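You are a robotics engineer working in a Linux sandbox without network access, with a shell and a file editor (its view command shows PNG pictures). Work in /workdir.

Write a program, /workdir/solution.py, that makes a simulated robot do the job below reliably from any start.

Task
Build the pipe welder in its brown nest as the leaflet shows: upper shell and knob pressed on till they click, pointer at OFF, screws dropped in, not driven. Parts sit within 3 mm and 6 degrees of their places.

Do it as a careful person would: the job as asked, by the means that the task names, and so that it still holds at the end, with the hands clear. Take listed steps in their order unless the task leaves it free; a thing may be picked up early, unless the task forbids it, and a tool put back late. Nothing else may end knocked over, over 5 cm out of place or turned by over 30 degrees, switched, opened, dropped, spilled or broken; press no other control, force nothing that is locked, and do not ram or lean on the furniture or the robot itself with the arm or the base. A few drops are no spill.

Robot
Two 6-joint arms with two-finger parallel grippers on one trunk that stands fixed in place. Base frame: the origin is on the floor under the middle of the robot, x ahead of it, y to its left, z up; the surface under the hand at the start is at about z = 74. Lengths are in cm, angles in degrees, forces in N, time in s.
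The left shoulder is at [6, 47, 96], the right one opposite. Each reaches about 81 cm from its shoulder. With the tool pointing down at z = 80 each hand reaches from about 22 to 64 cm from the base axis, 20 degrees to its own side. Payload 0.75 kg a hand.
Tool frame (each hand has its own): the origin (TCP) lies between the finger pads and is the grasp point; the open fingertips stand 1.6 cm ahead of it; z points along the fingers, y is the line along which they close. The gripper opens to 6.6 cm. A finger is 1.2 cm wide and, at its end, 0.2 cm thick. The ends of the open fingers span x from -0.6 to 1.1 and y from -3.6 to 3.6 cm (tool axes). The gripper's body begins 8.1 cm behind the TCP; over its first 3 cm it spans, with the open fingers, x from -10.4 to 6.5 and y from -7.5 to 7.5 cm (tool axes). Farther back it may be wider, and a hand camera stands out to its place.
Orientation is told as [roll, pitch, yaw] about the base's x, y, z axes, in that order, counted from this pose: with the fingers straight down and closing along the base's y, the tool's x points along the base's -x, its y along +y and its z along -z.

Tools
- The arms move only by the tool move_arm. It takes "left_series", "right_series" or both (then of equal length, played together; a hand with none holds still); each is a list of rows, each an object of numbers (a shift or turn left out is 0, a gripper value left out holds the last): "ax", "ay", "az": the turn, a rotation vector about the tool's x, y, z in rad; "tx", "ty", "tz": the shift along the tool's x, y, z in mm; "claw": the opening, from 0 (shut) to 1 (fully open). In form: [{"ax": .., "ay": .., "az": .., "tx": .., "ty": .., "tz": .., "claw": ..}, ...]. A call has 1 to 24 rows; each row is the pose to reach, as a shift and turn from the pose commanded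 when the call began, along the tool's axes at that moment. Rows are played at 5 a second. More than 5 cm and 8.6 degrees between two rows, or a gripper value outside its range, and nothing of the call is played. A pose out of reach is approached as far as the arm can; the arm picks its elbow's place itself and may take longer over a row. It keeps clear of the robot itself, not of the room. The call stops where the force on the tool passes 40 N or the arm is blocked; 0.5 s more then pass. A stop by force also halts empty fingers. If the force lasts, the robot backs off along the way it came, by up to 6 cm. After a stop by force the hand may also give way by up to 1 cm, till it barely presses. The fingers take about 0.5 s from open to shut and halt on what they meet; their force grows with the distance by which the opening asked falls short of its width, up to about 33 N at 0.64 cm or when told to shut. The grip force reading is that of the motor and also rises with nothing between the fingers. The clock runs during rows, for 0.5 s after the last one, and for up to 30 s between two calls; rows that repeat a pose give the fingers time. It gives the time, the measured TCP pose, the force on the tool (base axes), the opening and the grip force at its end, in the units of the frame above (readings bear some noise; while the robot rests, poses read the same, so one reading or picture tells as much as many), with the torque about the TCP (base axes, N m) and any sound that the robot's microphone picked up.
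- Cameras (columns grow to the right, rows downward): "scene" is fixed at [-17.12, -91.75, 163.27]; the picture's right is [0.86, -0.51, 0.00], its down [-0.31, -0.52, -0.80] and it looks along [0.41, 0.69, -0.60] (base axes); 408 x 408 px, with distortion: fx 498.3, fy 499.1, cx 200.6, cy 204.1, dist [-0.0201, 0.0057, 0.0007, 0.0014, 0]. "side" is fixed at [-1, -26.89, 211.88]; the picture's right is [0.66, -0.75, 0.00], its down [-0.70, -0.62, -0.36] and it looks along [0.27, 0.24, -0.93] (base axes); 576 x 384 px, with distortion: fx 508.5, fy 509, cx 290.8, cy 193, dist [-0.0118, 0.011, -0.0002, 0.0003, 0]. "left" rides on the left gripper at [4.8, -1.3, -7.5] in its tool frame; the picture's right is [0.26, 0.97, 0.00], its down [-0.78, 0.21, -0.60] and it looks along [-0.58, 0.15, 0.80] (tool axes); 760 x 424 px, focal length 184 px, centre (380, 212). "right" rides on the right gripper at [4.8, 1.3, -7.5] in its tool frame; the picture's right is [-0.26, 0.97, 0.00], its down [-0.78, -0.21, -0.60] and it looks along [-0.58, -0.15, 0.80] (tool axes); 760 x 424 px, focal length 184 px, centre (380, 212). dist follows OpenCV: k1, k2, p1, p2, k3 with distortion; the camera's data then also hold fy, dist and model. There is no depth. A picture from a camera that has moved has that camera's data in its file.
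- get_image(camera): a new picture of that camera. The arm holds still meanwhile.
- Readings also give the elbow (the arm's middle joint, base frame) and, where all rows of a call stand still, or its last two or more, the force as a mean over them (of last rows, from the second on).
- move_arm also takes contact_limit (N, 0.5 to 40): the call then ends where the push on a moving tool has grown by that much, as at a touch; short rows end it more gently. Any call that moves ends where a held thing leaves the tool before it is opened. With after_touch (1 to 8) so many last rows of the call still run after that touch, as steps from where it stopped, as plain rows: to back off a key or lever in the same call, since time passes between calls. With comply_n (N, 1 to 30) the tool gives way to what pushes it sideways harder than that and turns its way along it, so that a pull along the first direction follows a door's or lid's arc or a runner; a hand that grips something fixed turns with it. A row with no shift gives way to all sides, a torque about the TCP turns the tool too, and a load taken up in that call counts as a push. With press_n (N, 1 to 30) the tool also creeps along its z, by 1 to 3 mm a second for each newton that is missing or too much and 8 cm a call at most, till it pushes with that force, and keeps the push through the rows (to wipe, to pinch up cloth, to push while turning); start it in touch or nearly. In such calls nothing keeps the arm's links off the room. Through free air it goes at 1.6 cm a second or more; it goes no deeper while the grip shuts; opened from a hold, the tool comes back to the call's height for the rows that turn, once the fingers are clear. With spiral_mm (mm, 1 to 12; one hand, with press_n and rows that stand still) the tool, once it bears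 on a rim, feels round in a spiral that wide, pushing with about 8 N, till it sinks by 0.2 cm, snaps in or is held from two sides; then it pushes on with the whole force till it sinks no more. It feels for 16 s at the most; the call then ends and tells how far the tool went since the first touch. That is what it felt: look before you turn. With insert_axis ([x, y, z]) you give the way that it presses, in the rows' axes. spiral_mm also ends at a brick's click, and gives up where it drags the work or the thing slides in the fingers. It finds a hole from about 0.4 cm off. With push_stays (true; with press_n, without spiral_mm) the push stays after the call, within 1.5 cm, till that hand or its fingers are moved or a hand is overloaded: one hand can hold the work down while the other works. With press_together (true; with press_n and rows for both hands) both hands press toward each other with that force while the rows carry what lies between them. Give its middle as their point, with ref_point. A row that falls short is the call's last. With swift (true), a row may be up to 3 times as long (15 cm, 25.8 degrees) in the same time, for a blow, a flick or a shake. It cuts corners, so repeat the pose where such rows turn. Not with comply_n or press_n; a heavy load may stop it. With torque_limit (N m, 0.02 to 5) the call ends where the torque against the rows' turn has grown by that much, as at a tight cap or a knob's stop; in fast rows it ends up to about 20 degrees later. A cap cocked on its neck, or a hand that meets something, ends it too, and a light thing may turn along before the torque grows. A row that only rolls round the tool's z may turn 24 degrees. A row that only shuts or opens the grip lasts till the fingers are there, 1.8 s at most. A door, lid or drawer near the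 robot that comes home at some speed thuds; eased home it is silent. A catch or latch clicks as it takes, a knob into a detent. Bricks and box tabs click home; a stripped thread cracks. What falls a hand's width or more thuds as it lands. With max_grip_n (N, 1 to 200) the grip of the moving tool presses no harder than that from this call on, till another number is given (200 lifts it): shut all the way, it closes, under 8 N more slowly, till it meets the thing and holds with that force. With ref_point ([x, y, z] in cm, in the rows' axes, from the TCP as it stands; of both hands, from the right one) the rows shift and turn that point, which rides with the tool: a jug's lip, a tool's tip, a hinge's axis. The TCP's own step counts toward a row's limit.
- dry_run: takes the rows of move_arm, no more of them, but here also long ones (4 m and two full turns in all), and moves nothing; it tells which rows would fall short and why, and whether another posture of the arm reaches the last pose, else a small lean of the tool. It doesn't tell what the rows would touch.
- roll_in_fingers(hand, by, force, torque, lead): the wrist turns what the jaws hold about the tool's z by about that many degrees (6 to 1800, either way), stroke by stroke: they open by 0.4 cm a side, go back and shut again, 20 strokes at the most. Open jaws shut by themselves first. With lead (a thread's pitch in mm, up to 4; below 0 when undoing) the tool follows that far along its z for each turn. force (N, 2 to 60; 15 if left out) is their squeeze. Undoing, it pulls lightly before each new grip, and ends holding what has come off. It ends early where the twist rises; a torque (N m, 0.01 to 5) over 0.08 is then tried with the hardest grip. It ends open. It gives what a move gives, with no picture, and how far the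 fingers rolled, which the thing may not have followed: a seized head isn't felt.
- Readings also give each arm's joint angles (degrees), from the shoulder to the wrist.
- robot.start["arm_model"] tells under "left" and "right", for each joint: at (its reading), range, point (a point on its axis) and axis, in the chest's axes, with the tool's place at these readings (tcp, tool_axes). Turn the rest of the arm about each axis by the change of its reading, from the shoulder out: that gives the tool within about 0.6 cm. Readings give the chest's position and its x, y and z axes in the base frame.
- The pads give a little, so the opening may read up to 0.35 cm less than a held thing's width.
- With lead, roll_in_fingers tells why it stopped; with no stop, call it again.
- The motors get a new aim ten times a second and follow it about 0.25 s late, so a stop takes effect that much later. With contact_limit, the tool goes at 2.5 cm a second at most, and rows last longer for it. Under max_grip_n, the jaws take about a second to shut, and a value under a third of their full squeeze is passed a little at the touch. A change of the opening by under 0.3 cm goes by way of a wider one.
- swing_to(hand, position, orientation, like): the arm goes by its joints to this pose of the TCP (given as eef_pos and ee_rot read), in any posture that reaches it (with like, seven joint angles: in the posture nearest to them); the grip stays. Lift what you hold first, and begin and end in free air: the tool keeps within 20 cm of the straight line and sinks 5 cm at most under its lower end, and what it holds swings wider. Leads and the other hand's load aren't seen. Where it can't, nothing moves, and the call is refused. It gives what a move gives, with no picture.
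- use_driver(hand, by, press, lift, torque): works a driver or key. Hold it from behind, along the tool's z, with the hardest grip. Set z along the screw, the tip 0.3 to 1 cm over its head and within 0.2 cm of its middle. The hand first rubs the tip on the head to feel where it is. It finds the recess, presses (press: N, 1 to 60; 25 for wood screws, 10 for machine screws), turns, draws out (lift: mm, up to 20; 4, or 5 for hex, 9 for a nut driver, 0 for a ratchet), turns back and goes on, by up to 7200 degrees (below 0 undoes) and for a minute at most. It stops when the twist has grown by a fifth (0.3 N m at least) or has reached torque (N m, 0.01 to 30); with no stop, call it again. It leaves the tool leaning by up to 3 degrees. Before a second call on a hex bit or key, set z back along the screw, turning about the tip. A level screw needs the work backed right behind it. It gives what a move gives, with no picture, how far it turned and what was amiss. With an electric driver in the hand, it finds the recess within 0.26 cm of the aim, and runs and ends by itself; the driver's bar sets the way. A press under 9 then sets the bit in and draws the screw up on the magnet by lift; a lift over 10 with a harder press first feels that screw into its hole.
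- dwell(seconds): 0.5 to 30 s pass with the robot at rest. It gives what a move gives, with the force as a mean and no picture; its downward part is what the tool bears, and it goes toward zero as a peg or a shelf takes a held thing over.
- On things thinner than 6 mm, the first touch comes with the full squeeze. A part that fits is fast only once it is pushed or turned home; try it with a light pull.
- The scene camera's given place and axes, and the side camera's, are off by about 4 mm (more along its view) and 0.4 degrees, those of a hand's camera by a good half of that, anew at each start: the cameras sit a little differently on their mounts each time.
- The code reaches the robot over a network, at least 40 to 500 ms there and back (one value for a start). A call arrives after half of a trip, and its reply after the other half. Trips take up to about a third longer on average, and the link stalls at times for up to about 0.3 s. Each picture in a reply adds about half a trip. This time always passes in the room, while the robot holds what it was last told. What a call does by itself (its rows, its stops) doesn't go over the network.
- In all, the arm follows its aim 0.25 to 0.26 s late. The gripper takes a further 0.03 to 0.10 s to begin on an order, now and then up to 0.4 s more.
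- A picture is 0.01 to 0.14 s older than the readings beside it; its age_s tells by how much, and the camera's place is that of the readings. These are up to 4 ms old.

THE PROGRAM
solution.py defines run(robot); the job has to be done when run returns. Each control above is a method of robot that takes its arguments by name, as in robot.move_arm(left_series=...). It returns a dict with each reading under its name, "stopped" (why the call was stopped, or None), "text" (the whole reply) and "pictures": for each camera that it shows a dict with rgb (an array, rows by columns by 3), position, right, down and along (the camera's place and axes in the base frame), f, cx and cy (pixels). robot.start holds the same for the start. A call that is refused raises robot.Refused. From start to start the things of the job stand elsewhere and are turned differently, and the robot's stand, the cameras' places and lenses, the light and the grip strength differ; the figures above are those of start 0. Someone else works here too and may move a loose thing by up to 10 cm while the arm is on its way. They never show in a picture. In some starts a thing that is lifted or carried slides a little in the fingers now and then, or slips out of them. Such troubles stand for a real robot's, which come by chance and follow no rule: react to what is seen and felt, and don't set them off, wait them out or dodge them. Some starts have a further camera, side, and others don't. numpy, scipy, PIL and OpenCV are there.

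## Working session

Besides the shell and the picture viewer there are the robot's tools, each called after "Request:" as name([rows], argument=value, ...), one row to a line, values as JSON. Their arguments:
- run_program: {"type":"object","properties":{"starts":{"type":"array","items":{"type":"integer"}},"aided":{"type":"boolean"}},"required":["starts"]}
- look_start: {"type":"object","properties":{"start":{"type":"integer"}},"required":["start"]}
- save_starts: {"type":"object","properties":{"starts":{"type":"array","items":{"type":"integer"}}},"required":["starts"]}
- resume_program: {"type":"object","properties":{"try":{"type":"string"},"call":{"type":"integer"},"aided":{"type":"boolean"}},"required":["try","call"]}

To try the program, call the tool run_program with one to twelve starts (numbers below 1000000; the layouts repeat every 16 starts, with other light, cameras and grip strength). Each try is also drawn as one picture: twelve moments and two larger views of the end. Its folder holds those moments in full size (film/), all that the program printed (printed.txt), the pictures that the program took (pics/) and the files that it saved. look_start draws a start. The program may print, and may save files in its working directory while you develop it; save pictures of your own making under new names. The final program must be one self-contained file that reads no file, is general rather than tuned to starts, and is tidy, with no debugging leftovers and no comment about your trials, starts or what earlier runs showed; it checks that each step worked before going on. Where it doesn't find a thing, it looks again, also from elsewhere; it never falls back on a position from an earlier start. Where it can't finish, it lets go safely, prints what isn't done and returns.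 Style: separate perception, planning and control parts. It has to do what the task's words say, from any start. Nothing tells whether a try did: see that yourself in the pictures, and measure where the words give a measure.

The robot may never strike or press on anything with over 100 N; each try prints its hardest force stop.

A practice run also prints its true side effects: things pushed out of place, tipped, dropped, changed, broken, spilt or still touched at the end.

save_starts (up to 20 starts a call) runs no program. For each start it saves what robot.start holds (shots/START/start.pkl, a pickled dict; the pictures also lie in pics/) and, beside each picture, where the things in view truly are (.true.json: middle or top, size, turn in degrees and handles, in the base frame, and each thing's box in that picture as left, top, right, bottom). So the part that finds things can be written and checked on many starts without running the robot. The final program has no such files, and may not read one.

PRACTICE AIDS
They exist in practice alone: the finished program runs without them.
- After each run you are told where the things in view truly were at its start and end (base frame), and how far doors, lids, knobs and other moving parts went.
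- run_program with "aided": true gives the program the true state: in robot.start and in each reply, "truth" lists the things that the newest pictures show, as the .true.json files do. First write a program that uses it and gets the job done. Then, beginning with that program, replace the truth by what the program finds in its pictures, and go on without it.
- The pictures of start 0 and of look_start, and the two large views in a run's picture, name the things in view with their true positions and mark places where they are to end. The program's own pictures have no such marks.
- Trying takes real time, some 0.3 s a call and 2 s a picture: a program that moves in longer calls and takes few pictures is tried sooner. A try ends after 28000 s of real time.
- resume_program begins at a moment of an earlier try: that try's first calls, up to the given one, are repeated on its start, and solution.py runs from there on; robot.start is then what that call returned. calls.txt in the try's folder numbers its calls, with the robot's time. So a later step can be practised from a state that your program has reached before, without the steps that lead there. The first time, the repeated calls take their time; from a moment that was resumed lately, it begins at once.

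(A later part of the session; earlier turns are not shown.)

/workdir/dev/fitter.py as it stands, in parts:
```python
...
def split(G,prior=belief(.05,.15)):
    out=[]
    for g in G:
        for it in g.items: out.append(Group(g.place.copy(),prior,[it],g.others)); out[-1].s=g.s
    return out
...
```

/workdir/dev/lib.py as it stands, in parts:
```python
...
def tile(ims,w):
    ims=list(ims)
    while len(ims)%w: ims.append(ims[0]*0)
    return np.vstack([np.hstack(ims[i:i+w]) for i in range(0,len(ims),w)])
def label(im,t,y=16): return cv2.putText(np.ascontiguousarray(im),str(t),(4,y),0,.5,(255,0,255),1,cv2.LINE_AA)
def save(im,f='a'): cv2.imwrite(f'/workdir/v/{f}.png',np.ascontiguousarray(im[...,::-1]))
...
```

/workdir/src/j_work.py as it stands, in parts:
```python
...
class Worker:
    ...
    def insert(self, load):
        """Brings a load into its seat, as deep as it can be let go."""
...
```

Request:
run_program(starts=[100,101,102,103,104,105,106,107,108,109,110,111])

```text
start 100: the program ran to its end; ended at 1358 s after 861 calls; force stops 0; side effects: none; picture: runs/035_start100/film.png
truly, at the start (base frame, cm): lower shell middle [34.2, 28.7, 74.9], turned -173.0 degrees; heater unit middle [54.2, 30.2, 76.1], turned -12.0 degrees; green indicator middle [47.7, -26.6, 76.2], turned -90.0 degrees; red indicator middle [47.7, -31.2, 76.2], turned -90.0 degrees; lamp keeper middle [32.3, -11.8, 74.6], turned 73.0 degrees; shaft bush middle [52.3, -36.7, 75.2], turned -106.0 degrees; dial thermostat middle [54.1, -29.6, 76.7], turned 165.0 degrees; terminal block middle [54.1, -21.4, 75.0], turned -92.0 degrees; blue capacitor middle [66.3, -30.9, 75.0], turned -29.0 degrees; rocker switch middle [75.3, -32.5, 74.8],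 turned -171.0 degrees; mains inlet middle [43.3, -31.0, 74.8], turned 84.0 degrees; mica shield middle [58.4, -38.0, 76.0], turned -90.0 degrees; upper shell middle [34.1, -30.9, 74.9], turned -89.0 degrees; pointer knob middle [41.1, -42.7, 74.8], turned -174.0 degrees; leaflet middle [77.7, -7.1, 87.3], turned -90.0 degrees
truly, at the end (base frame, cm): lower shell middle [44.2, -11.3, 75.9], turned -90.0 degrees; heater unit middle [47.0, 3.6, 76.9], turned -90.0 degrees; lamp keeper middle [47.0, -7.4, 76.5], turned 89.0 degrees; shaft bush middle [41.4, -6.4, 77.5], turned -73.0 degrees; dial thermostat middle [41.9, -6.3, 77.5], turned -90.0 degrees; terminal block middle [46.9, -10.7, 76.4], turned -91.0 degrees; blue capacitor middle [46.9, -12.6, 76.4], turned 90.0 degrees; rocker switch middle [48.4, -14.6, 77.0], turned -1.0 degrees; mains inlet middle [46.7, -17.8, 77.0], turned -91.0 degrees; mica shield middle [47.0, -5.4, 76.8], turned -90.0 degrees; shell screw middle [49.1, -6.6, 78.2], turned -75.0 degrees; shell screw middle [44.4, -6.1, 78.2], turned -101.0 degrees; shell screw middle [39.4, -5.0, 78.2], turned -151.0 degrees; shell screw middle [39.2, -7.9, 78.2], turned -119.0 degrees; shell screw middle [47.6, -16.5, 78.2], turned -109.0 degrees; upper shell middle [44.2, -11.3, 77.9], turned -90.0 degrees
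 163 s: the lower shell isn't in its seat yet
 222 s: the lower shell is in
 253 s: the red indicator is in
 287 s: the green indicator is in
 341 s: the lamp keeper is in
 380 s: the mica shield isn't in its seat yet
 389 s: the mica shield is in
 446 s: the dial thermostat is in
 492 s: the shaft bush is in
 545 s: the terminal block is in
 629 s: the blue capacitor is in
 676 s: the rocker switch isn't in its seat yet
 748 s: the rocker switch is in
 804 s: the mains inlet is in
 864 s: the heater unit is in
 926 s: the upper shell is in
 969 s: the pointer knob is in
1024 s: the screw 1 isn't in its seat yet
1037 s: the screw 1 is in
1105 s: the screw 2 is in
1187 s: the screw 3 is in
1291 s: the screw 4 is in
1354 s: the screw 5 is in
The pipe welder is built.

start 101: the program ran to its end; ended at 1191 s after 835 calls; force stops 0; side effects: none; picture: runs/035_start101/film.png
truly, at the start (base frame, cm): lower shell middle [33.8, 26.1, 74.9], turned -101.0 degrees; heater unit middle [51.0, 22.3, 75.8], turned 10.0 degrees; red indicator middle [47.7, -31.2, 76.2], turned -90.0 degrees; lamp keeper middle [29.6, -16.1, 74.6], turned -95.0 degrees; shaft bush middle [55.4, -27.9, 75.2], turned -151.0 degrees; dial thermostat middle [31.3, -9.9, 76.1], turned -55.0 degrees; terminal block middle [51.6, -25.3, 75.6], turned 110.0 degrees; blue capacitor middle [53.4, -35.1, 75.6], turned 43.0 degrees; rocker switch middle [36.9, -42.8, 74.8], turned 31.0 degrees; mains inlet middle [49.1, -34.9, 75.4], turned -10.0 degrees; mica shield middle [58.4, -38.0, 76.0], turned -90.0 degrees; upper shell middle [32.7, -31.6, 74.9], turned -95.0 degrees; pointer knob middle [54.9, -44.3, 74.8], turned 65.0 degrees
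truly, at the end (base frame, cm): lower shell middle [44.2, -11.2, 75.9], turned -90.0 degrees; heater unit middle [46.9, 3.7, 76.9], turned -90.0 degrees; lamp keeper middle [47.0, -7.3, 76.5], turned -92.0 degrees; shaft bush middle [41.4, -6.2, 77.5], turned -120.0 degrees; dial thermostat middle [41.9, -6.3, 77.5], turned -90.0 degrees; terminal block middle [46.8, -10.6, 76.4], turned 90.0 degrees; blue capacitor middle [46.9, -12.5, 76.4], turned 91.0 degrees; rocker switch middle [48.4, -14.6, 77.0], turned 0.0 degrees; mains inlet middle [46.7, -17.8, 77.0], turned -90.0 degrees; mica shield middle [46.9, -5.3, 76.8], turned -90.0 degrees; shell screw middle [49.1, -6.6, 78.2], turned -72.0 degrees; shell screw middle [44.3, -6.1, 78.2], turned -91.0 degrees; shell screw middle [39.3, -5.0, 78.2], turned -149.0 degrees; shell screw middle [39.2, -7.9, 78.2], turned -133.0 degrees; upper shell middle [44.2, -11.2, 77.9], turned -90.0 degrees; pointer knob middle [41.4, -6.3, 79.7], turned -90.0 degrees
 146 s: the lower shell isn't in its seat yet
 201 s: the lower shell is in
 228 s: the red indicator is in
 257 s: the green indicator is in
 330 s: the lamp keeper is in
 378 s: the mica shield isn't in its seat yet
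 387 s: the mica shield is in
 450 s: the dial thermostat is in
 489 s: the shaft bush is in
 545 s: the terminal block is in
 614 s: the blue capacitor is in
 680 s: the rocker switch is in
 727 s: the mains inlet is in
 777 s: the heater unit is in
 857 s: the upper shell is in
 899 s: the pointer knob is in
 944 s: the screw 1 is in
 990 s: the screw 2 is in
1112 s: the screw 3 is in
1152 s: the screw 4 is in
1187 s: the screw 5 is in
The pipe welder is built.

start 102: the program ran to its end; ended at 1390 s after 736 calls; force stops 0; side effects: none; picture: runs/035_start102/film.png
truly, at the start (base frame, cm): lower shell middle [31.3, 42.9, 74.9], turned 2.0 degrees; heater unit middle [54.7, 29.2, 75.8], turned 83.0 degrees; green indicator middle [42.7, -26.6, 76.2], turned -90.0 degrees; red indicator middle [42.7, -31.2, 76.2], turned -90.0 degrees; lamp keeper middle [50.4, -18.8, 74.6], turned 121.0 degrees; shaft bush middle [62.0, -29.9, 74.6], turned 126.0 degrees; dial thermostat middle [56.6, -18.9, 76.1], turned 59.0 degrees; terminal block middle [46.5, -29.4, 75.6], turned -26.0 degrees; blue capacitor middle [25.9, -22.7, 75.0], turned -132.0 degrees; rocker switch middle [43.2, -23.4, 75.2], turned -30.0 degrees; mains inlet middle [60.8, -34.4, 74.8], turned 5.0 degrees; mica shield middle [53.4, -38.0, 76.0], turned -90.0 degrees; upper shell middle [28.5, -33.3, 74.9], turned -87.0 degrees; pointer knob middle [33.3, -44.3, 74.8], turned -160.0 degrees; leaflet middle [70.6, -2.9, 87.3], turned -89.0 degrees
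truly, at the end (base frame, cm): lower shell middle [39.2, -11.3, 75.9], turned -90.0 degrees; heater unit middle [42.0, 3.6, 76.9], turned -90.0 degrees; lamp keeper middle [42.0, -7.4, 76.5], turned 90.0 degrees; dial thermostat middle [36.9, -6.3, 77.5], turned -90.0 degrees; terminal block middle [41.9, -10.7, 76.4], turned -90.0 degrees; mains inlet middle [41.7, -17.9, 77.0], turned -90.0 degrees; mica shield middle [42.0, -5.4, 76.8], turned -90.0 degrees; shell screw middle [39.4, -6.2, 78.2], turned -90.0 degrees; shell screw middle [34.3, -5.1, 78.2], turned -152.0 degrees; shell screw middle [34.2, -8.0, 78.2], turned -90.0 degrees; upper shell middle [39.2, -11.3, 77.9], turned -90.0 degrees; pointer knob middle [36.4, -6.3, 79.7], turned -90.0 degrees; black test lead middle [33.7, -57.6, 74.2]; black test plug middle [47.1, -55.0, 74.6], turned -90.0 degrees; black test plug middle [47.1, -60.2, 74.6], turned -90.0 degrees; green test lead middle [33.7, -68.4, 74.2]
 187 s: the lower shell is in
 236 s: the red indicator is in
 275 s: the green indicator is in
 357 s: the lamp keeper is in
 419 s: the mica shield is in
 504 s: the dial thermostat is in
 564 s: the shaft bush is in
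 619 s: the terminal block is in
 683 s: the blue capacitor is in
 748 s: the rocker switch is in
 808 s: the mains inlet is in
 880 s: the heater unit is in
 983 s: the upper shell is in
1038 s: the pointer knob is in
1056 s: setback, the fingers don't get round the screw 1
1122 s: the screw 1 is in
1182 s: the screw 2 is in
1259 s: the screw 3 is in
1313 s: the screw 4 is in
1385 s: the screw 5 is in
The pipe welder is built.

start 103: the program ran to its end; ended at 1591 s after 954 calls; force stops 0; side effects: none; picture: runs/035_start103/film.png
truly, at the start (base frame, cm): lower shell middle [32.3, 33.8, 74.9], turned -86.0 degrees; heater unit middle [54.5, 36.6, 75.9], turned 124.0 degrees; red indicator middle [47.7, -26.2, 76.2], turned -90.0 degrees; lamp keeper middle [31.1, -14.0, 74.6], turned 85.0 degrees; shaft bush middle [66.6, -35.8, 74.6], turned -168.0 degrees; dial thermostat middle [58.3, -14.0, 76.1], turned -2.0 degrees; terminal block middle [53.1, -37.1, 75.6], turned 117.0 degrees; blue capacitor middle [50.5, -32.0, 75.6], turned -141.0 degrees; rocker switch middle [28.7, -10.0, 74.8], turned -15.0 degrees; mains inlet middle [57.9, -29.7, 75.4], turned 157.0 degrees; mica shield middle [58.4, -33.0, 76.0], turned -90.0 degrees; upper shell middle [33.9, -27.6, 74.9], turned -85.0 degrees; pointer knob middle [43.6, -34.3, 75.1], turned -125.0 degrees; leaflet middle [75.0, 0.6, 87.3], turned -89.0 degrees; black test plug middle [52.1, -50.0, 74.6], turned -90.0 degrees; black test lead middle [38.7, -52.6, 74.2]
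truly, at the end (base frame, cm): lower shell middle [44.2, -6.2, 75.9], turned -90.0 degrees; heater unit middle [46.9, 8.8, 76.9], turned -89.0 degrees; lamp keeper middle [47.0, -2.3, 76.5], turned -94.0 degrees; shaft bush middle [41.4, -1.3, 77.5], turned -141.0 degrees; dial thermostat middle [41.9, -1.3, 77.5], turned -90.0 degrees; terminal block middle [46.9, -5.6, 76.4], turned -90.0 degrees; blue capacitor middle [46.9, -7.5, 76.4], turned -90.0 degrees; rocker switch middle [48.4, -9.7, 77.0], turned -1.0 degrees; mains inlet middle [46.7, -12.8, 77.0], turned -90.0 degrees; mica shield middle [47.0, -0.4, 76.8], turned -90.0 degrees; shell screw middle [44.3, -1.0, 78.2], turned -74.0 degrees; shell screw middle [39.3, 0.1, 78.2], turned -46.0 degrees; upper shell middle [44.2, -6.2, 77.9], turned -90.0 degrees; pointer knob middle [41.4, -1.3, 79.7], turned -88.0 degrees; black test lead middle [38.7, -52.6, 74.2]; green test lead middle [38.7, -63.4, 74.2]
 176 s: the lower shell is in
 220 s: the red indicator is in
 246 s: the green indicator is in
 306 s: the lamp keeper is in
 356 s: the mica shield is in
 458 s: the dial thermostat is in
 516 s: the shaft bush is in
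 579 s: the terminal block is in
 641 s: the blue capacitor is in
 766 s: the rocker switch is in
 842 s: the mains inlet is in
 943 s: the heater unit is in
 968 s: setback, the fingers don't get round the upper shell
1040 s: the upper shell is in
1107 s: the pointer knob is in
1170 s: the screw 1 is in
1214 s: the screw 2 is in
1276 s: the screw 3 is in
1363 s: the screw 4 is in
1400 s: setback, stopped in row 4 (right hand): the held thing left the tool; the commanded pose is now the measured one
1465 s: setback, stopped in row 1 (right hand): the held thing left the tool; the commanded pose is now the measured one
1519 s: the screw 5 isn't in its seat yet
1586 s: the screw 5 is in
The pipe welder is built.

start 104: the program ran to its end; ended at 1430 s after 858 calls; force stops 0; side effects: none; picture: runs/035_start104/film.png
truly, at the start (base frame, cm): lower shell middle [30.8, 32.6, 74.9], turned 174.0 degrees; heater unit middle [36.4, 15.2, 75.9], turned 8.0 degrees; green indicator middle [42.7, -36.6, 76.2], turned -90.0 degrees; red indicator middle [42.7, -41.2, 76.2], turned -90.0 degrees; lamp keeper middle [25.5, -29.7, 74.6], turned -149.0 degrees; shaft bush middle [63.3, -46.6, 74.6], turned -110.0 degrees; dial thermostat middle [38.3, -51.1, 76.4], turned 112.0 degrees; terminal block middle [61.8, -31.3, 75.0], turned 74.0 degrees; blue capacitor middle [52.2, -26.8, 75.0], turned 19.0 degrees; rocker switch middle [57.4, -36.9, 75.1], turned -45.0 degrees; mains inlet middle [25.4, -20.0, 74.8], turned 70.0 degrees; mica shield middle [53.4, -48.0, 76.0], turned -90.0 degrees; shell screw middle [52.7, -6.0, 75.7], turned -90.0 degrees; upper shell middle [29.2, -43.3, 74.9], turned -89.0 degrees; pointer knob middle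 [47.4, -52.7, 75.4], turned -164.0 degrees; black test plug middle [47.1, -65.0, 74.6], turned -90.0 degrees
truly, at the end (base frame, cm): lower shell middle [39.2, -21.2, 75.9], turned -90.0 degrees; heater unit middle [41.9, -6.3, 76.9], turned -90.0 degrees; green indicator middle [42.6, -17.4, 76.5], turned -86.0 degrees; red indicator middle [41.3, -17.3, 76.5], turned -61.0 degrees; lamp keeper middle [41.9, -17.3, 76.5], turned 87.0 degrees; shaft bush middle [36.3, -16.3, 77.5], turned -69.0 degrees; dial thermostat middle [36.8, -16.3, 77.5], turned -90.0 degrees; terminal block middle [41.8, -20.6, 76.4], turned 90.0 degrees; blue capacitor middle [41.9, -22.5, 76.4], turned -90.0 degrees; rocker switch middle [43.4, -24.6, 77.0], turned 0.0 degrees; mains inlet middle [41.7, -27.8, 77.0], turned -90.0 degrees; mica shield middle [41.9, -15.4, 76.8], turned -90.0 degrees; shell screw middle [44.0, -16.5, 78.2], turned -111.0 degrees; shell screw middle [39.3, -16.1, 78.2], turned -132.0 degrees; shell screw middle [34.2, -15.1, 78.2], turned -148.0 degrees; upper shell middle [39.2, -21.3, 77.9], turned -90.0 degrees
 159 s: the lower shell isn't in its seat yet
 212 s: the lower shell is in
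 251 s: the red indicator is in
 284 s: the green indicator is in
 348 s: the lamp keeper is in
 395 s: the mica shield is in
 456 s: the dial thermostat is in
 511 s: the shaft bush is in
 564 s: setback, the fingers don't get round the terminal block
 624 s: the terminal block is in
 679 s: the blue capacitor is in
 758 s: the rocker switch is in
 819 s: the mains inlet isn't in its seat yet
 828 s: the mains inlet is in
 903 s: setback, the heater unit has turned in the fingers
 996 s: the heater unit is in
1066 s: the upper shell is in
1108 s: the pointer knob is in
1170 s: the screw 1 is in
1225 s: the screw 2 is in
1302 s: the screw 3 is in
1364 s: the screw 4 is in
1426 s: the screw 5 is in
The pipe welder is built.

start 105: the program ran to its end; ended at 1008 s after 618 calls; force stops 12, the hardest at 56 N; side effects: pw dial is still touched; picture: runs/035_start105/film.png
truly, at the start (base frame, cm): lower shell middle [25.8, 23.3, 74.9], turned 98.0 degrees; heater unit middle [44.0, 20.0, 75.8], turned 6.0 degrees; green indicator middle [37.7, -31.6, 76.2], turned -90.0 degrees; red indicator middle [37.7, -36.2, 76.2], turned -90.0 degrees; lamp keeper middle [57.3, -37.2, 74.6], turned -140.0 degrees; shaft bush middle [53.4, -47.0, 74.6], turned 39.0 degrees; dial thermostat middle [22.2, -26.3, 76.1], turned 34.0 degrees; terminal block middle [33.5, -44.1, 75.0], turned -177.0 degrees; blue capacitor middle [45.4, -39.0, 75.6], turned 99.0 degrees; rocker switch middle [41.0, -33.5, 75.4], turned 146.0 degrees; mains inlet middle [44.4, -22.4, 74.8], turned 168.0 degrees; mica shield middle [48.4, -43.0, 76.0], turned -90.0 degrees; upper shell middle [23.4, -40.3, 74.9], turned -101.0 degrees; pointer knob middle [34.8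, -49.0, 75.1], turned -22.0 degrees; leaflet middle [65.7, -8.6, 87.3], turned -88.0 degrees
truly, at the end (base frame, cm): lower shell middle [34.2, -16.2, 75.9], turned -91.0 degrees; heater unit middle [36.8, -1.3, 76.9], turned -88.0 degrees; green indicator middle [37.7, -12.3, 76.5], turned -82.0 degrees; red indicator middle [36.4, -12.3, 76.5], turned -66.0 degrees; lamp keeper middle [37.0, -12.3, 76.5], turned -93.0 degrees; shaft bush middle [23.7, -11.5, 76.1], turned 159.0 degrees; dial thermostat middle [23.6, -11.0, 76.1], turned 6.0 degrees; terminal block middle [36.9, -15.6, 76.4], turned 90.0 degrees; blue capacitor middle [36.9, -17.4, 76.4], turned 89.0 degrees; rocker switch middle [38.6, -19.8, 77.3], turned -6.0 degrees; mains inlet middle [36.7, -22.8, 77.0], turned -89.0 degrees; mica shield middle [37.0, -10.3, 76.8], turned -91.0 degrees; shell screw middle [47.7, -1.0, 75.7], turned -90.0 degrees; shell screw middle [47.7, -4.5, 75.7], turned -90.0 degrees; upper shell middle [29.2, -11.5, 77.9], turned -31.0 degrees; pointer knob middle [23.5, -11.5, 78.3], turned -30.0 degrees
 151 s: the lower shell isn't in its seat yet
 203 s: the lower shell is in
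 233 s: the red indicator is in
 264 s: the green indicator is in
 312 s: the lamp keeper is in
 360 s: the mica shield is in
 420 s: the dial thermostat is in
 467 s: the shaft bush is in
 515 s: the terminal block is in
 565 s: the blue capacitor is in
 620 s: the rocker switch is in
 682 s: the mains inlet is in
 743 s: the heater unit is in
 800 s: the upper shell is in
 846 s: the pointer knob isn't in its seat yet
 942 s: setback, the pointer knob doesn't go in
 948 s: setback, stopped in row 5 (right hand): the force on the tool passed its limit at 56 N (the readings are from after the stop); the commanded pose is now the measured one
 954 s: setback, stopped in row 8 (right hand): the force on the tool passed its limit at 44 N (the readings are from after the stop); the commanded pose is now the measured one
 959 s: setback, stopped in row 8 (right hand): the force on the tool passed its limit at 48 N (the readings are from after the stop); the commanded pose is now the measured one
 965 s: setback, stopped in row 8 (right hand): the force on the tool passed its limit at 47 N (the readings are from after the stop); the commanded pose is now the measured one
 970 s: setback, stopped in row 8 (right hand): the force on the tool passed its limit at 48 N (the readings are from after the stop); the commanded pose is now the measured one
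 975 s: setback, stopped in row 8 (right hand): the force on the tool passed its limit at 47 N (the readings are from after the stop); the commanded pose is now the measured one
 981 s: setback, stopped in row 8 (right hand): the force on the tool passed its limit at 44 N (the readings are from after the stop); the commanded pose is now the measured one
 986 s: setback, stopped in row 8 (right hand): the force on the tool passed its limit at 48 N (the readings are from after the stop); the commanded pose is now the measured one
Not done: pointer knob, screw 1, screw 2, screw 3, screw 4, screw 5

start 106: the program ran to its end; ended at 1738 s after 936 calls; force stops 0; side effects: none; picture: runs/035_start106/film.png
truly, at the start (base frame, cm): lower shell middle [33.0, 40.2, 74.9], turned -102.0 degrees; heater unit middle [55.0, 22.7, 75.8], turned -65.0 degrees; green indicator middle [47.7, -21.6, 76.2], turned -90.0 degrees; red indicator middle [47.7, -26.2, 76.2], turned -90.0 degrees; lamp keeper middle [61.5, -12.2, 74.6], turned 168.0 degrees; shaft bush middle [62.9, -22.2, 74.6], turned -85.0 degrees; dial thermostat middle [53.5, -22.8, 76.7], turned -152.0 degrees; terminal block middle [51.4, -37.5, 75.6], turned -27.0 degrees; blue capacitor middle [55.0, -39.8, 74.4], turned 91.0 degrees; rocker switch middle [67.8, -37.8, 74.8], turned -177.0 degrees; mains inlet middle [30.3, -5.6, 74.8], turned -99.0 degrees; mica shield middle [58.4, -33.0, 76.0], turned -90.0 degrees; upper shell middle [34.0, -29.4, 74.9], turned -94.0 degrees; pointer knob middle [46.9, -31.0, 75.4], turned -126.0 degrees; black test plug middle [52.1, -50.0, 74.6], turned -90.0 degrees; black test lead middle [38.7, -52.6, 74.2]
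truly, at the end (base frame, cm): lower shell middle [44.2, -6.2, 75.9], turned -90.0 degrees; heater unit middle [47.0, 8.7, 76.9], turned -90.0 degrees; lamp keeper middle [47.0, -2.3, 76.5], turned 85.0 degrees; shaft bush middle [41.4, -1.3, 77.5], turned 67.0 degrees; dial thermostat middle [42.0, -1.3, 77.5], turned -90.0 degrees; rocker switch middle [48.4, -9.6, 77.0], turned 0.0 degrees; mains inlet middle [46.7, -12.8, 77.0], turned -90.0 degrees; shell screw middle [44.4, -1.1, 78.2], turned -88.0 degrees; shell screw middle [39.4, 0.0, 78.2], turned -60.0 degrees; upper shell middle [44.2, -6.2, 77.9], turned -90.0 degrees; pointer knob middle [41.5, -1.3, 79.7], turned -90.0 degrees; black test lead middle [38.7, -52.6, 74.2]; green test lead middle [38.7, -63.4, 74.2]; black test plug middle [52.1, -50.0, 74.6], turned -90.0 degrees; black test plug middle [52.1, -55.2, 74.6], turned -90.0 degrees; green test plug middle [52.1, -60.8, 74.6], turned -90.0 degrees
 185 s: the lower shell is in
 225 s: the red indicator is in
 270 s: the green indicator is in
 337 s: the lamp keeper is in
 406 s: the mica shield is in
 470 s: the dial thermostat is in
 522 s: the shaft bush isn't in its seat yet
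 572 s: the shaft bush is in
 634 s: the terminal block is in
 690 s: the blue capacitor isn't in its seat yet
 720 s: setback, the fingers don't get round the blue capacitor
 803 s: the blue capacitor is in
 854 s: the rocker switch isn't in its seat yet
 915 s: the rocker switch is in
 981 s: the mains inlet is in
1047 s: the heater unit is in
1186 s: a catch hasn't clicked
1276 s: the upper shell is in
1332 s: the pointer knob is in
1405 s: the screw 1 is in
1452 s: the screw 2 is in
1605 s: the screw 3 is in
1661 s: the screw 4 is in
1733 s: the screw 5 is in
The pipe welder is built.

start 107: the program ran to its end; ended at 1014 s after 494 calls; force stops 0; side effects: none; picture: runs/035_start107/film.png
truly, at the start (base frame, cm): lower shell middle [30.6, 24.2, 74.9], turned -100.0 degrees; heater unit middle [43.5, 14.9, 76.4], turned 93.0 degrees; green indicator middle [42.7, -31.6, 76.2], turned -90.0 degrees; red indicator middle [42.7, -36.2, 76.2], turned -90.0 degrees; lamp keeper middle [57.6, -47.4, 75.0], turned -89.0 degrees; shaft bush middle [51.0, -19.4, 74.6], turned 139.0 degrees; dial thermostat middle [27.5, -5.8, 76.1], turned 127.0 degrees; terminal block middle [56.6, -36.9, 75.6], turned 118.0 degrees; blue capacitor middle [38.7, -46.2, 75.3], turned 97.0 degrees; rocker switch middle [55.2, -20.1, 74.8], turned 100.0 degrees; mains inlet middle [30.6, -30.1, 74.8], turned 29.0 degrees; mica shield middle [53.4, -43.0, 76.0], turned -90.0 degrees; shell screw middle [52.7, -1.0, 75.7], turned -90.0 degrees; shell screw middle [52.7, -4.5, 75.7], turned -90.0 degrees; upper shell middle [29.6, -40.4, 74.9], turned -91.0 degrees; pointer knob middle [38.5, -40.6, 75.1], turned -119.0 degrees
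truly, at the end (base frame, cm): lower shell middle [39.2, -16.2, 75.9], turned -90.0 degrees; heater unit middle [43.5, 14.9, 76.4], turned 93.0 degrees; lamp keeper middle [42.0, -12.3, 76.5], turned -92.0 degrees; shaft bush middle [36.4, -11.3, 77.5], turned 76.0 degrees; dial thermostat middle [36.8, -11.3, 77.5], turned -90.0 degrees; terminal block middle [41.9, -15.5, 76.4], turned -90.0 degrees; blue capacitor middle [41.9, -17.4, 76.7], turned 90.0 degrees; rocker switch middle [55.2, -20.1, 74.8], turned 100.0 degrees; mains inlet middle [30.6, -30.1, 74.8], turned 29.0 degrees; mica shield middle [41.9, -10.3, 76.8], turned -90.0 degrees; upper shell middle [29.6, -40.4, 74.9], turned -91.0 degrees; pointer knob middle [38.5, -40.6, 75.1], turned -119.0 degrees; black test lead middle [33.7, -62.6, 74.2]; black test plug middle [47.1, -60.0, 74.6], turned -90.0 degrees; black test plug middle [47.1, -65.2, 74.6], turned -90.0 degrees; green test lead middle [33.7, -73.4, 74.2]
 170 s: the lower shell isn't in its seat yet
 231 s: the lower shell is in
 268 s: the red indicator is in
 301 s: the green indicator is in
 362 s: the lamp keeper is in
 414 s: the mica shield is in
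 485 s: the dial thermostat is in
 520 s: setback, the fingers missed the shaft bush
 587 s: the shaft bush isn't in its seat yet
 643 s: the shaft bush is in
 812 s: the terminal block is in
 875 s: the blue capacitor isn't in its seat yet
 901 s: the blue capacitor isn't in its seat yet
 910 s: setback, no hand can take the blue capacitor as it lies
 924 s: setback, no hand can take the blue capacitor as it lies
 937 s: setback, no hand can take the blue capacitor as it lies
 951 s: setback, no hand can take the blue capacitor as it lies
 965 s: setback, no hand can take the blue capacitor as it lies
 979 s: setback, no hand can take the blue capacitor as it lies
 992 s: setback, no hand can take the blue capacitor as it lies
1006 s: setback, no hand can take the blue capacitor as it lies
Not done: blue capacitor, rocker switch, mains inlet, heater unit, upper shell, pointer knob, screw 1, screw 2, screw 3, screw 4, screw 5

start 108: the program ran to its end; ended at 1539 s after 931 calls; force stops 0; side effects: none; picture: runs/035_start108/film.png
truly, at the start (base frame, cm): lower shell middle [35.7, 19.0, 74.9], turned -14.0 degrees; heater unit middle [53.4, 19.8, 76.1], turned -57.0 degrees; lamp keeper middle [61.0, -21.6, 74.6], turned -46.0 degrees; shaft bush middle [37.7, -49.6, 74.6], turned 154.0 degrees; dial thermostat middle [30.5, -24.9, 76.1], turned 86.0 degrees; terminal block middle [60.8, -3.3, 75.0], turned -87.0 degrees; blue capacitor middle [31.8, -20.4, 75.0], turned 176.0 degrees; rocker switch middle [30.8, 0.0, 74.8], turned -56.0 degrees; mains inlet middle [57.1, -27.5, 74.7], turned 75.0 degrees; mica shield middle [58.4, -43.0, 76.0], turned -90.0 degrees; upper shell middle [37.1, -39.5, 74.9], turned -88.0 degrees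; pointer knob middle [52.4, -43.5, 75.4], turned 83.0 degrees; black test plug middle [52.1, -60.0, 74.6], turned -90.0 degrees; black test lead middle [38.7, -62.6, 74.2]; black test plug middle [52.1, -65.2, 74.6], turned -90.0 degrees
truly, at the end (base frame, cm): lower shell middle [44.2, -16.3, 75.9], turned -91.0 degrees; heater unit middle [47.1, -1.4, 76.9], turned -91.0 degrees; green indicator middle [47.7, -12.4, 76.5], turned -102.0 degrees; red indicator middle [46.4, -12.4, 76.5], turned -65.0 degrees; lamp keeper middle [47.0, -12.4, 76.5], turned -95.0 degrees; shaft bush middle [41.5, -11.3, 77.5], turned -160.0 degrees; dial thermostat middle [42.0, -11.3, 77.5], turned -91.0 degrees; terminal block middle [46.9, -15.7, 76.4], turned -91.0 degrees; blue capacitor middle [46.9, -17.5, 76.4], turned -90.0 degrees; rocker switch middle [48.4, -19.7, 77.0], turned -1.0 degrees; mains inlet middle [46.6, -22.9, 77.0], turned -90.0 degrees; mica shield middle [47.0, -10.4, 76.8], turned -90.0 degrees; shell screw middle [44.4, -11.2, 78.2], turned -134.0 degrees; shell screw middle [39.4, -10.0, 78.2], turned -151.0 degrees; shell screw middle [39.3, -12.9, 78.2], turned -105.0 degrees; upper shell middle [44.2, -16.3, 77.9], turned -90.0 degrees
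 159 s: the lower shell isn't in its seat yet
 192 s: setback, stopped in row 8 (right hand): the held thing left the tool; the commanded pose is now the measured one
 280 s: the lower shell is in
 315 s: the red indicator is in
 348 s: the green indicator is in
 402 s: the lamp keeper is in
 458 s: the mica shield is in
 509 s: the dial thermostat is in
 561 s: the shaft bush is in
 584 s: setback, the fingers don't get round the terminal block
 630 s: the terminal block isn't in its seat yet
 681 s: the terminal block is in
 770 s: the blue capacitor is in
 833 s: the rocker switch is in
 874 s: the mains inlet isn't in its seat yet
 924 s: the mains inlet isn't in its seat yet
 976 s: the mains inlet is in
1036 s: the heater unit is in
1070 s: setback, stopped in row 7 (right hand): the held thing left the tool; the commanded pose is now the measured one
1190 s: a catch hasn't clicked
1251 s: the upper shell is in
1304 s: the pointer knob is in
1350 s: the screw 1 is in
1392 s: the screw 2 is in
1439 s: the screw 3 is in
1482 s: the screw 4 is in
1535 s: the screw 5 is in
The pipe welder is built.

start 109: the program ran to its end; ended at 1618 s after 933 calls; force stops 0; side effects: none; picture: runs/035_start109/film.png
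truly, at the start (base frame, cm): lower shell middle [30.4, 42.9, 74.9], turned 162.0 degrees; heater unit middle [47.2, 28.9, 76.3], turned 77.0 degrees; green indicator middle [42.7, -16.6, 76.2], turned -90.0 degrees; red indicator middle [42.7, -21.2, 76.2], turned -90.0 degrees; lamp keeper middle [55.6, -32.9, 75.2], turned 13.0 degrees; shaft bush middle [57.9, -19.0, 74.6], turned 93.0 degrees; dial thermostat middle [32.4, -34.1, 76.1], turned 49.0 degrees; terminal block middle [61.2, -19.9, 75.0], turned 91.0 degrees; blue capacitor middle [42.4, -12.2, 74.4], turned 8.0 degrees; rocker switch middle [62.0, -27.0, 74.8], turned -98.0 degrees; mains inlet middle [57.6, -28.5, 75.1], turned -94.0 degrees; mica shield middle [53.4, -28.0, 76.0], turned -90.0 degrees; upper shell middle [27.0, -22.9, 74.9], turned -91.0 degrees; pointer knob middle [40.3, -30.1, 75.4], turned 73.0 degrees
truly, at the end (base frame, cm): lower shell middle [39.2, -1.2, 75.9], turned -90.0 degrees; heater unit middle [42.0, 13.7, 76.9], turned -90.0 degrees; lamp keeper middle [41.9, 2.6, 76.5], turned 84.0 degrees; dial thermostat middle [36.9, 3.7, 77.5], turned -90.0 degrees; blue capacitor middle [41.8, -2.5, 76.4], turned -90.0 degrees; rocker switch middle [43.4, -4.6, 77.0], turned -1.0 degrees; mains inlet middle [41.6, -7.8, 77.0], turned -90.0 degrees; shell screw middle [44.1, 3.5, 78.2], turned -77.0 degrees; shell screw middle [39.4, 3.9, 78.2], turned -78.0 degrees; shell screw middle [34.2, 2.1, 78.2], turned -90.0 degrees; shell screw middle [42.6, -6.5, 78.2], turned -93.0 degrees; upper shell middle [39.2, -1.2, 77.9], turned -90.0 degrees; pointer knob middle [36.4, 3.7, 79.7], turned -91.0 degrees; black test lead middle [33.7, -47.6, 74.2]; green test lead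 middle [33.7, -58.4, 74.2]; black test plug middle [47.1, -45.0, 74.6], turned -90.0 degrees
 177 s: the lower shell is in
 217 s: the red indicator is in
 231 s: setback, the fingers don't get round the green indicator
 284 s: the green indicator is in
 366 s: the lamp keeper is in
 486 s: the mica shield is in
 577 s: the dial thermostat is in
 641 s: the shaft bush isn't in its seat yet
 699 s: the shaft bush is in
 769 s: the terminal block isn't in its seat yet
 866 s: the terminal block is in
 916 s: the blue capacitor isn't in its seat yet
 975 s: the blue capacitor is in
1050 s: the rocker switch is in
1112 s: the mains inlet is in
1172 s: the heater unit is in
1256 s: the upper shell is in
1312 s: the pointer knob is in
1377 s: the screw 1 isn't in its seat yet
1385 s: the screw 1 is in
1432 s: the screw 2 is in
1506 s: the screw 3 is in
1550 s: the screw 4 is in
1612 s: the screw 5 is in
The pipe welder is built.

start 110: the program ran to its end; ended at 1466 s after 765 calls; force stops 0; side effects: none; picture: runs/035_start110/film.png
truly, at the start (base frame, cm): lower shell middle [32.1, 30.4, 74.9], turned -65.0 degrees; heater unit middle [48.0, 28.2, 76.2], turned -69.0 degrees; green indicator middle [42.7, -26.6, 76.2], turned -90.0 degrees; red indicator middle [42.7, -31.2, 76.2], turned -90.0 degrees; lamp keeper middle [23.0, -15.8, 74.6], turned -85.0 degrees; shaft bush middle [39.7, -29.6, 75.2], turned -84.0 degrees; dial thermostat middle [44.2, -45.5, 76.1], turned -66.0 degrees; terminal block middle [56.1, -21.3, 75.0], turned 73.0 degrees; blue capacitor middle [52.7, -16.9, 75.0], turned -31.0 degrees; rocker switch middle [28.5, -14.2, 74.8], turned 149.0 degrees; mains inlet middle [22.5, -21.1, 74.8], turned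 10.0 degrees; mica shield middle [53.4, -38.0, 76.0], turned -90.0 degrees; upper shell middle [30.2, -35.2, 74.9], turned -88.0 degrees; pointer knob middle [52.7, -42.1, 75.4], turned -23.0 degrees; leaflet middle [71.1, 0.3, 87.3], turned -97.0 degrees
truly, at the end (base frame, cm): lower shell middle [39.2, -11.3, 75.9], turned -91.0 degrees; heater unit middle [42.0, 3.6, 76.9], turned -90.0 degrees; lamp keeper middle [42.0, -7.4, 76.5], turned 88.0 degrees; dial thermostat middle [36.9, -6.3, 77.5], turned -91.0 degrees; terminal block middle [41.9, -10.7, 76.4], turned -91.0 degrees; rocker switch middle [43.4, -14.7, 77.0], turned -1.0 degrees; mains inlet middle [41.6, -17.9, 77.0], turned -90.0 degrees; mica shield middle [42.0, -5.4, 76.8], turned -91.0 degrees; shell screw middle [39.3, -6.2, 78.2], turned -90.0 degrees; shell screw middle [34.3, -5.0, 78.2], turned -151.0 degrees; shell screw middle [34.2, -7.9, 78.2], turned -89.0 degrees; upper shell middle [39.2, -11.3, 77.9], turned -90.0 degrees; pointer knob middle [36.4, -6.3, 79.7], turned -91.0 degrees; black test lead middle [33.7, -57.6, 74.2]; black test plug middle [47.1, -55.0, 74.6], turned -90.0 degrees; green test lead middle [33.7, -68.4, 74.2]
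 162 s: setback, the fingers don't get round the lower shell
 212 s: the lower shell isn't in its seat yet
 274 s: the lower shell is in
 316 s: the red indicator is in
 353 s: the green indicator is in
 428 s: the lamp keeper is in
 491 s: the mica shield is in
 555 s: the dial thermostat is in
 608 s: the shaft bush is in
 678 s: the terminal block is in
 741 s: the blue capacitor is in
 814 s: the rocker switch is in
 883 s: the mains inlet is in
 978 s: the heater unit is in
1083 s: the upper shell is in
1146 s: the pointer knob is in
1204 s: the screw 1 is in
1276 s: the screw 2 is in
1336 s: the screw 3 is in
1409 s: the screw 4 is in
1461 s: the screw 5 is in
The pipe welder is built.

start 111: the program ran to its end; ended at 1511 s after 902 calls; force stops 0; side effects: none; picture: runs/035_start111/film.png
truly, at the start (base frame, cm): lower shell middle [33.6, 28.4, 74.9], turned -77.0 degrees; heater unit middle [54.8, 29.2, 76.0], turned 164.0 degrees; green indicator middle [47.7, -21.6, 76.2], turned -90.0 degrees; red indicator middle [47.7, -26.2, 76.2], turned -90.0 degrees; lamp keeper middle [66.4, -33.3, 74.6], turned -67.0 degrees; shaft bush middle [58.8, -23.6, 75.2], turned -59.0 degrees; dial thermostat middle [56.0, -11.8, 76.1], turned -13.0 degrees; terminal block middle [68.9, -26.2, 75.0], turned -83.0 degrees; blue capacitor middle [29.6, 4.1, 75.0], turned -106.0 degrees; rocker switch middle [30.8, -2.7, 74.8], turned 149.0 degrees; mains inlet middle [27.5, -15.6, 74.8], turned -67.0 degrees; mica shield middle [58.4, -33.0, 76.0], turned -90.0 degrees; upper shell middle [34.9, -30.6, 74.9], turned 105.0 degrees; pointer knob middle [49.2, -34.2, 75.4], turned -5.0 degrees; black test lead middle [38.7, -52.6,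 74.2]; black test plug middle [52.1, -50.0, 74.6], turned -90.0 degrees
truly, at the end (base frame, cm): lower shell middle [44.2, -6.2, 75.9], turned -90.0 degrees; heater unit middle [47.0, 8.7, 76.9], turned -90.0 degrees; lamp keeper middle [47.0, -2.3, 76.5], turned -95.0 degrees; shaft bush middle [41.4, -1.3, 77.5], turned -49.0 degrees; dial thermostat middle [41.9, -1.3, 77.5], turned -90.0 degrees; terminal block middle [46.9, -5.6, 76.4], turned -91.0 degrees; blue capacitor middle [46.8, -7.5, 76.4], turned -90.0 degrees; rocker switch middle [48.3, -9.6, 77.0], turned -1.0 degrees; mains inlet middle [46.6, -12.8, 77.0], turned -92.0 degrees; mica shield middle [47.0, -0.4, 76.8], turned -90.0 degrees; shell screw middle [44.4, -1.1, 78.2], turned -73.0 degrees; shell screw middle [39.4, 0.0, 78.2], turned -61.0 degrees; upper shell middle [44.2, -6.2, 77.9], turned -91.0 degrees; pointer knob middle [41.4, -1.2, 79.7], turned -90.0 degrees; black test lead middle [38.7, -52.6, 74.2]; green test lead middle [38.7, -63.4, 74.2]
 176 s: the lower shell is in
 218 s: the red indicator is in
 250 s: the green indicator is in
 308 s: the lamp keeper is in
 368 s: the mica shield is in
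 426 s: the dial thermostat is in
 480 s: the shaft bush is in
 584 s: the terminal block is in
 649 s: the blue capacitor is in
 707 s: the rocker switch is in
 776 s: the mains inlet is in
 853 s: the heater unit is in
 952 s: the upper shell is in
 999 s: the pointer knob is in
1053 s: the screw 1 is in
1103 s: the screw 2 is in
1151 s: the screw 3 is in
1242 s: the screw 4 is in
1388 s: the screw 5 isn't in its seat yet
1438 s: the screw 5 isn't in its seat yet
1506 s: the screw 5 is in
The pipe welder is built.
```

```bash
cd /workdir; ls runs/035_start105 runs/035_start105/film | head -40; ls runs/035_start105/pics | wc -l; ls runs/035_start105/pics | tail -50 | tr '\n' ' '; sed -n 1,6p runs/035_start105/calls.txt | cut -c1-400
```

```text
runs/035_start105:
calls.txt
film
film.png
pics
printed.txt
solution.py

runs/035_start105/film:
00_0s.png
01_40s.png
02_66s.png
03_134s.png
04_189s.png
05_237s.png
06_335s.png
07_419s.png
08_584s.png
09_807s.png
10_898s.png
11_1008s.png
270
502_left.json 502_left.png 505_right.json 505_right.png 507_right.json 507_right.png 510_right.json 510_right.png 516_right.json 516_right.png 518_right.json 518_right.png 527_right.json 527_right.png 537_right.json 537_right.png 540_right.json 540_right.png 542_right.json 542_right.png 544_right.json 544_right.png 550_right.json 550_right.png 552_right.json 552_right.png 560_right.json 560_right.png 567_right.json 567_right.png 570_right.json 570_right.png 572_right.json 572_right.png 574_right.json 574_right.png 579_right.json 579_right.png 581_right.json 581_right.png 591_right.json 591_right.png 602_right.json 602_right.png 610_right.json 610_right.png 618_right.json 618_right.png 626_right.json 626_right.png 1 1.1 s swing_to
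2 3.5 s move_arm
3 4.3 s swing_to
4 7.1 s move_arm
5 7.1 s get_image
6 10.1 s move_arm
```

View /workdir/runs/035_start105/film.png

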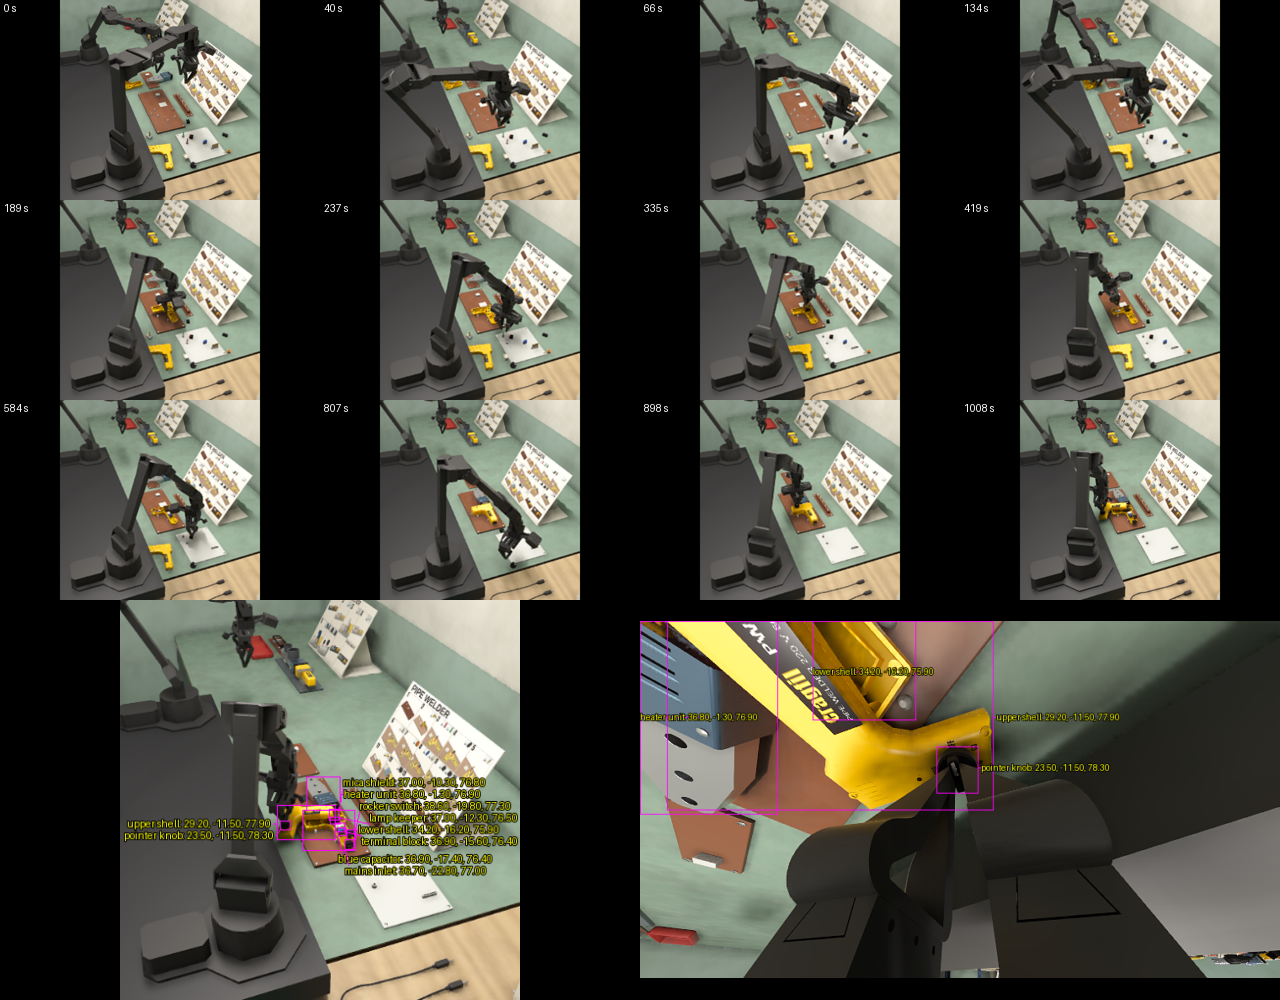

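```bash
cd /workdir; cat runs/035_start105/pics/527_right.json; echo; cat > /tmp/pv.py <<'EOF'
import sys; sys.path.insert(0,'/workdir/dev')
from lib import *
run=sys.argv[1]; a,b=int(sys.argv[2]),int(sys.argv[3]); cols=int(sys.argv[4]) if len(sys.argv)>4 else 4
ims=[]
for f in sorted(glob.glob('/workdir/runs/%s/pics/*.png'%run),key=lambda f:int(os.path.basename(f).split('_')[0])):
    n=int(os.path.basename(f).split('_')[0])
    if a<=n<=b and ('left' in f or 'right' in f):
        im=cv2.imread(f)[...,::-1]; cx=380+(-18 if 'right' in f else 18)*0
        c=im[90:330,260:500]; c=cv2.resize(c,None,fx=1.6,fy=1.6,interpolation=cv2.INTER_CUBIC)
        ims.append(label((255*(c/255.)**.75).astype(np.uint8),os.path.basename(f)))
save(tile(ims,cols))
EOF
python /tmp/pv.py 035_start105 505 575 4; awk '$1>=490 && $1<=560' runs/035_start105/calls.txt | tr '\n' ';'
```

```text
{"position": [35.9, -19.84, 86.85], "right": [-0.9902, 0.1326, -0.0429], "down": [0.0819, 0.8028, 0.5905], "along": [0.1127, 0.5812, -0.8059], "f": 183.9, "cx": 380.0, "cy": 212.0, "age_s": 0.023}
490 800.6 s get_image;491 806.7 s move_arm;492 806.8 s get_image;493 811.0 s move_arm;494 811.1 s get_image;495 815.9 s move_arm;496 815.9 s get_image;497 817.8 s move_arm;498 819.6 s move_arm;499 821.6 s move_arm;500 822.9 s move_arm;501 824.9 s move_arm;502 824.9 s get_image;503 829.0 s move_arm;504 829.1 s get_image;505 831.1 s move_arm;506 832.9 s move_arm;507 834.7 s move_arm;508 835.7 s move_arm;509 836.7 s move_arm;510 837.7 s move_arm;511 838.5 s move_arm;512 838.5 s get_image;513 840.0 s move_arm;514 841.0 s move_arm;515 841.8 s move_arm;516 842.8 s move_arm;517 844.6 s move_arm;518 845.9 s move_arm;519 846.0 s get_image;520 850.6 s move_arm;521 850.7 s get_image;522 854.4 s move_arm;523 854.4 s get_image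;524 860.2 s move_arm;525 860.3 s get_image;526 862.2 s move_arm;527 864.0 s move_arm;528 865.0 s move_arm;529 867.0 s move_arm;530 867.0 s get_image;531 869.3 s move_arm;532 869.4 s get_image;533 871.3 s move_arm;534 873.1 s move_arm;535 874.9 s move_arm;536 875.9 s move_arm;537 877.5 s move_arm;538 878.4 s move_arm;539 879.5 s move_arm;540 882.9 s move_arm;541 884.3 s move_arm;542 884.4 s get_image;543 886.3 s move_arm;544 888.1 s move_arm;545 889.9 s move_arm;546 890.9 s move_arm;547 891.9 s move_arm;548 892.6 s move_arm;549 894.2 s move_arm;550 897.8 s move_arm;551 899.2 s move_arm;552 899.3 s get_image;553 901.2 s move_arm;554 902.2 s move_arm;555 903.1 s move_arm;556 904.7 s move_arm;557 905.7 s move_arm;558 909.1 s move_arm;559 910.5 s move_arm;560 910.6 s get_image;
```

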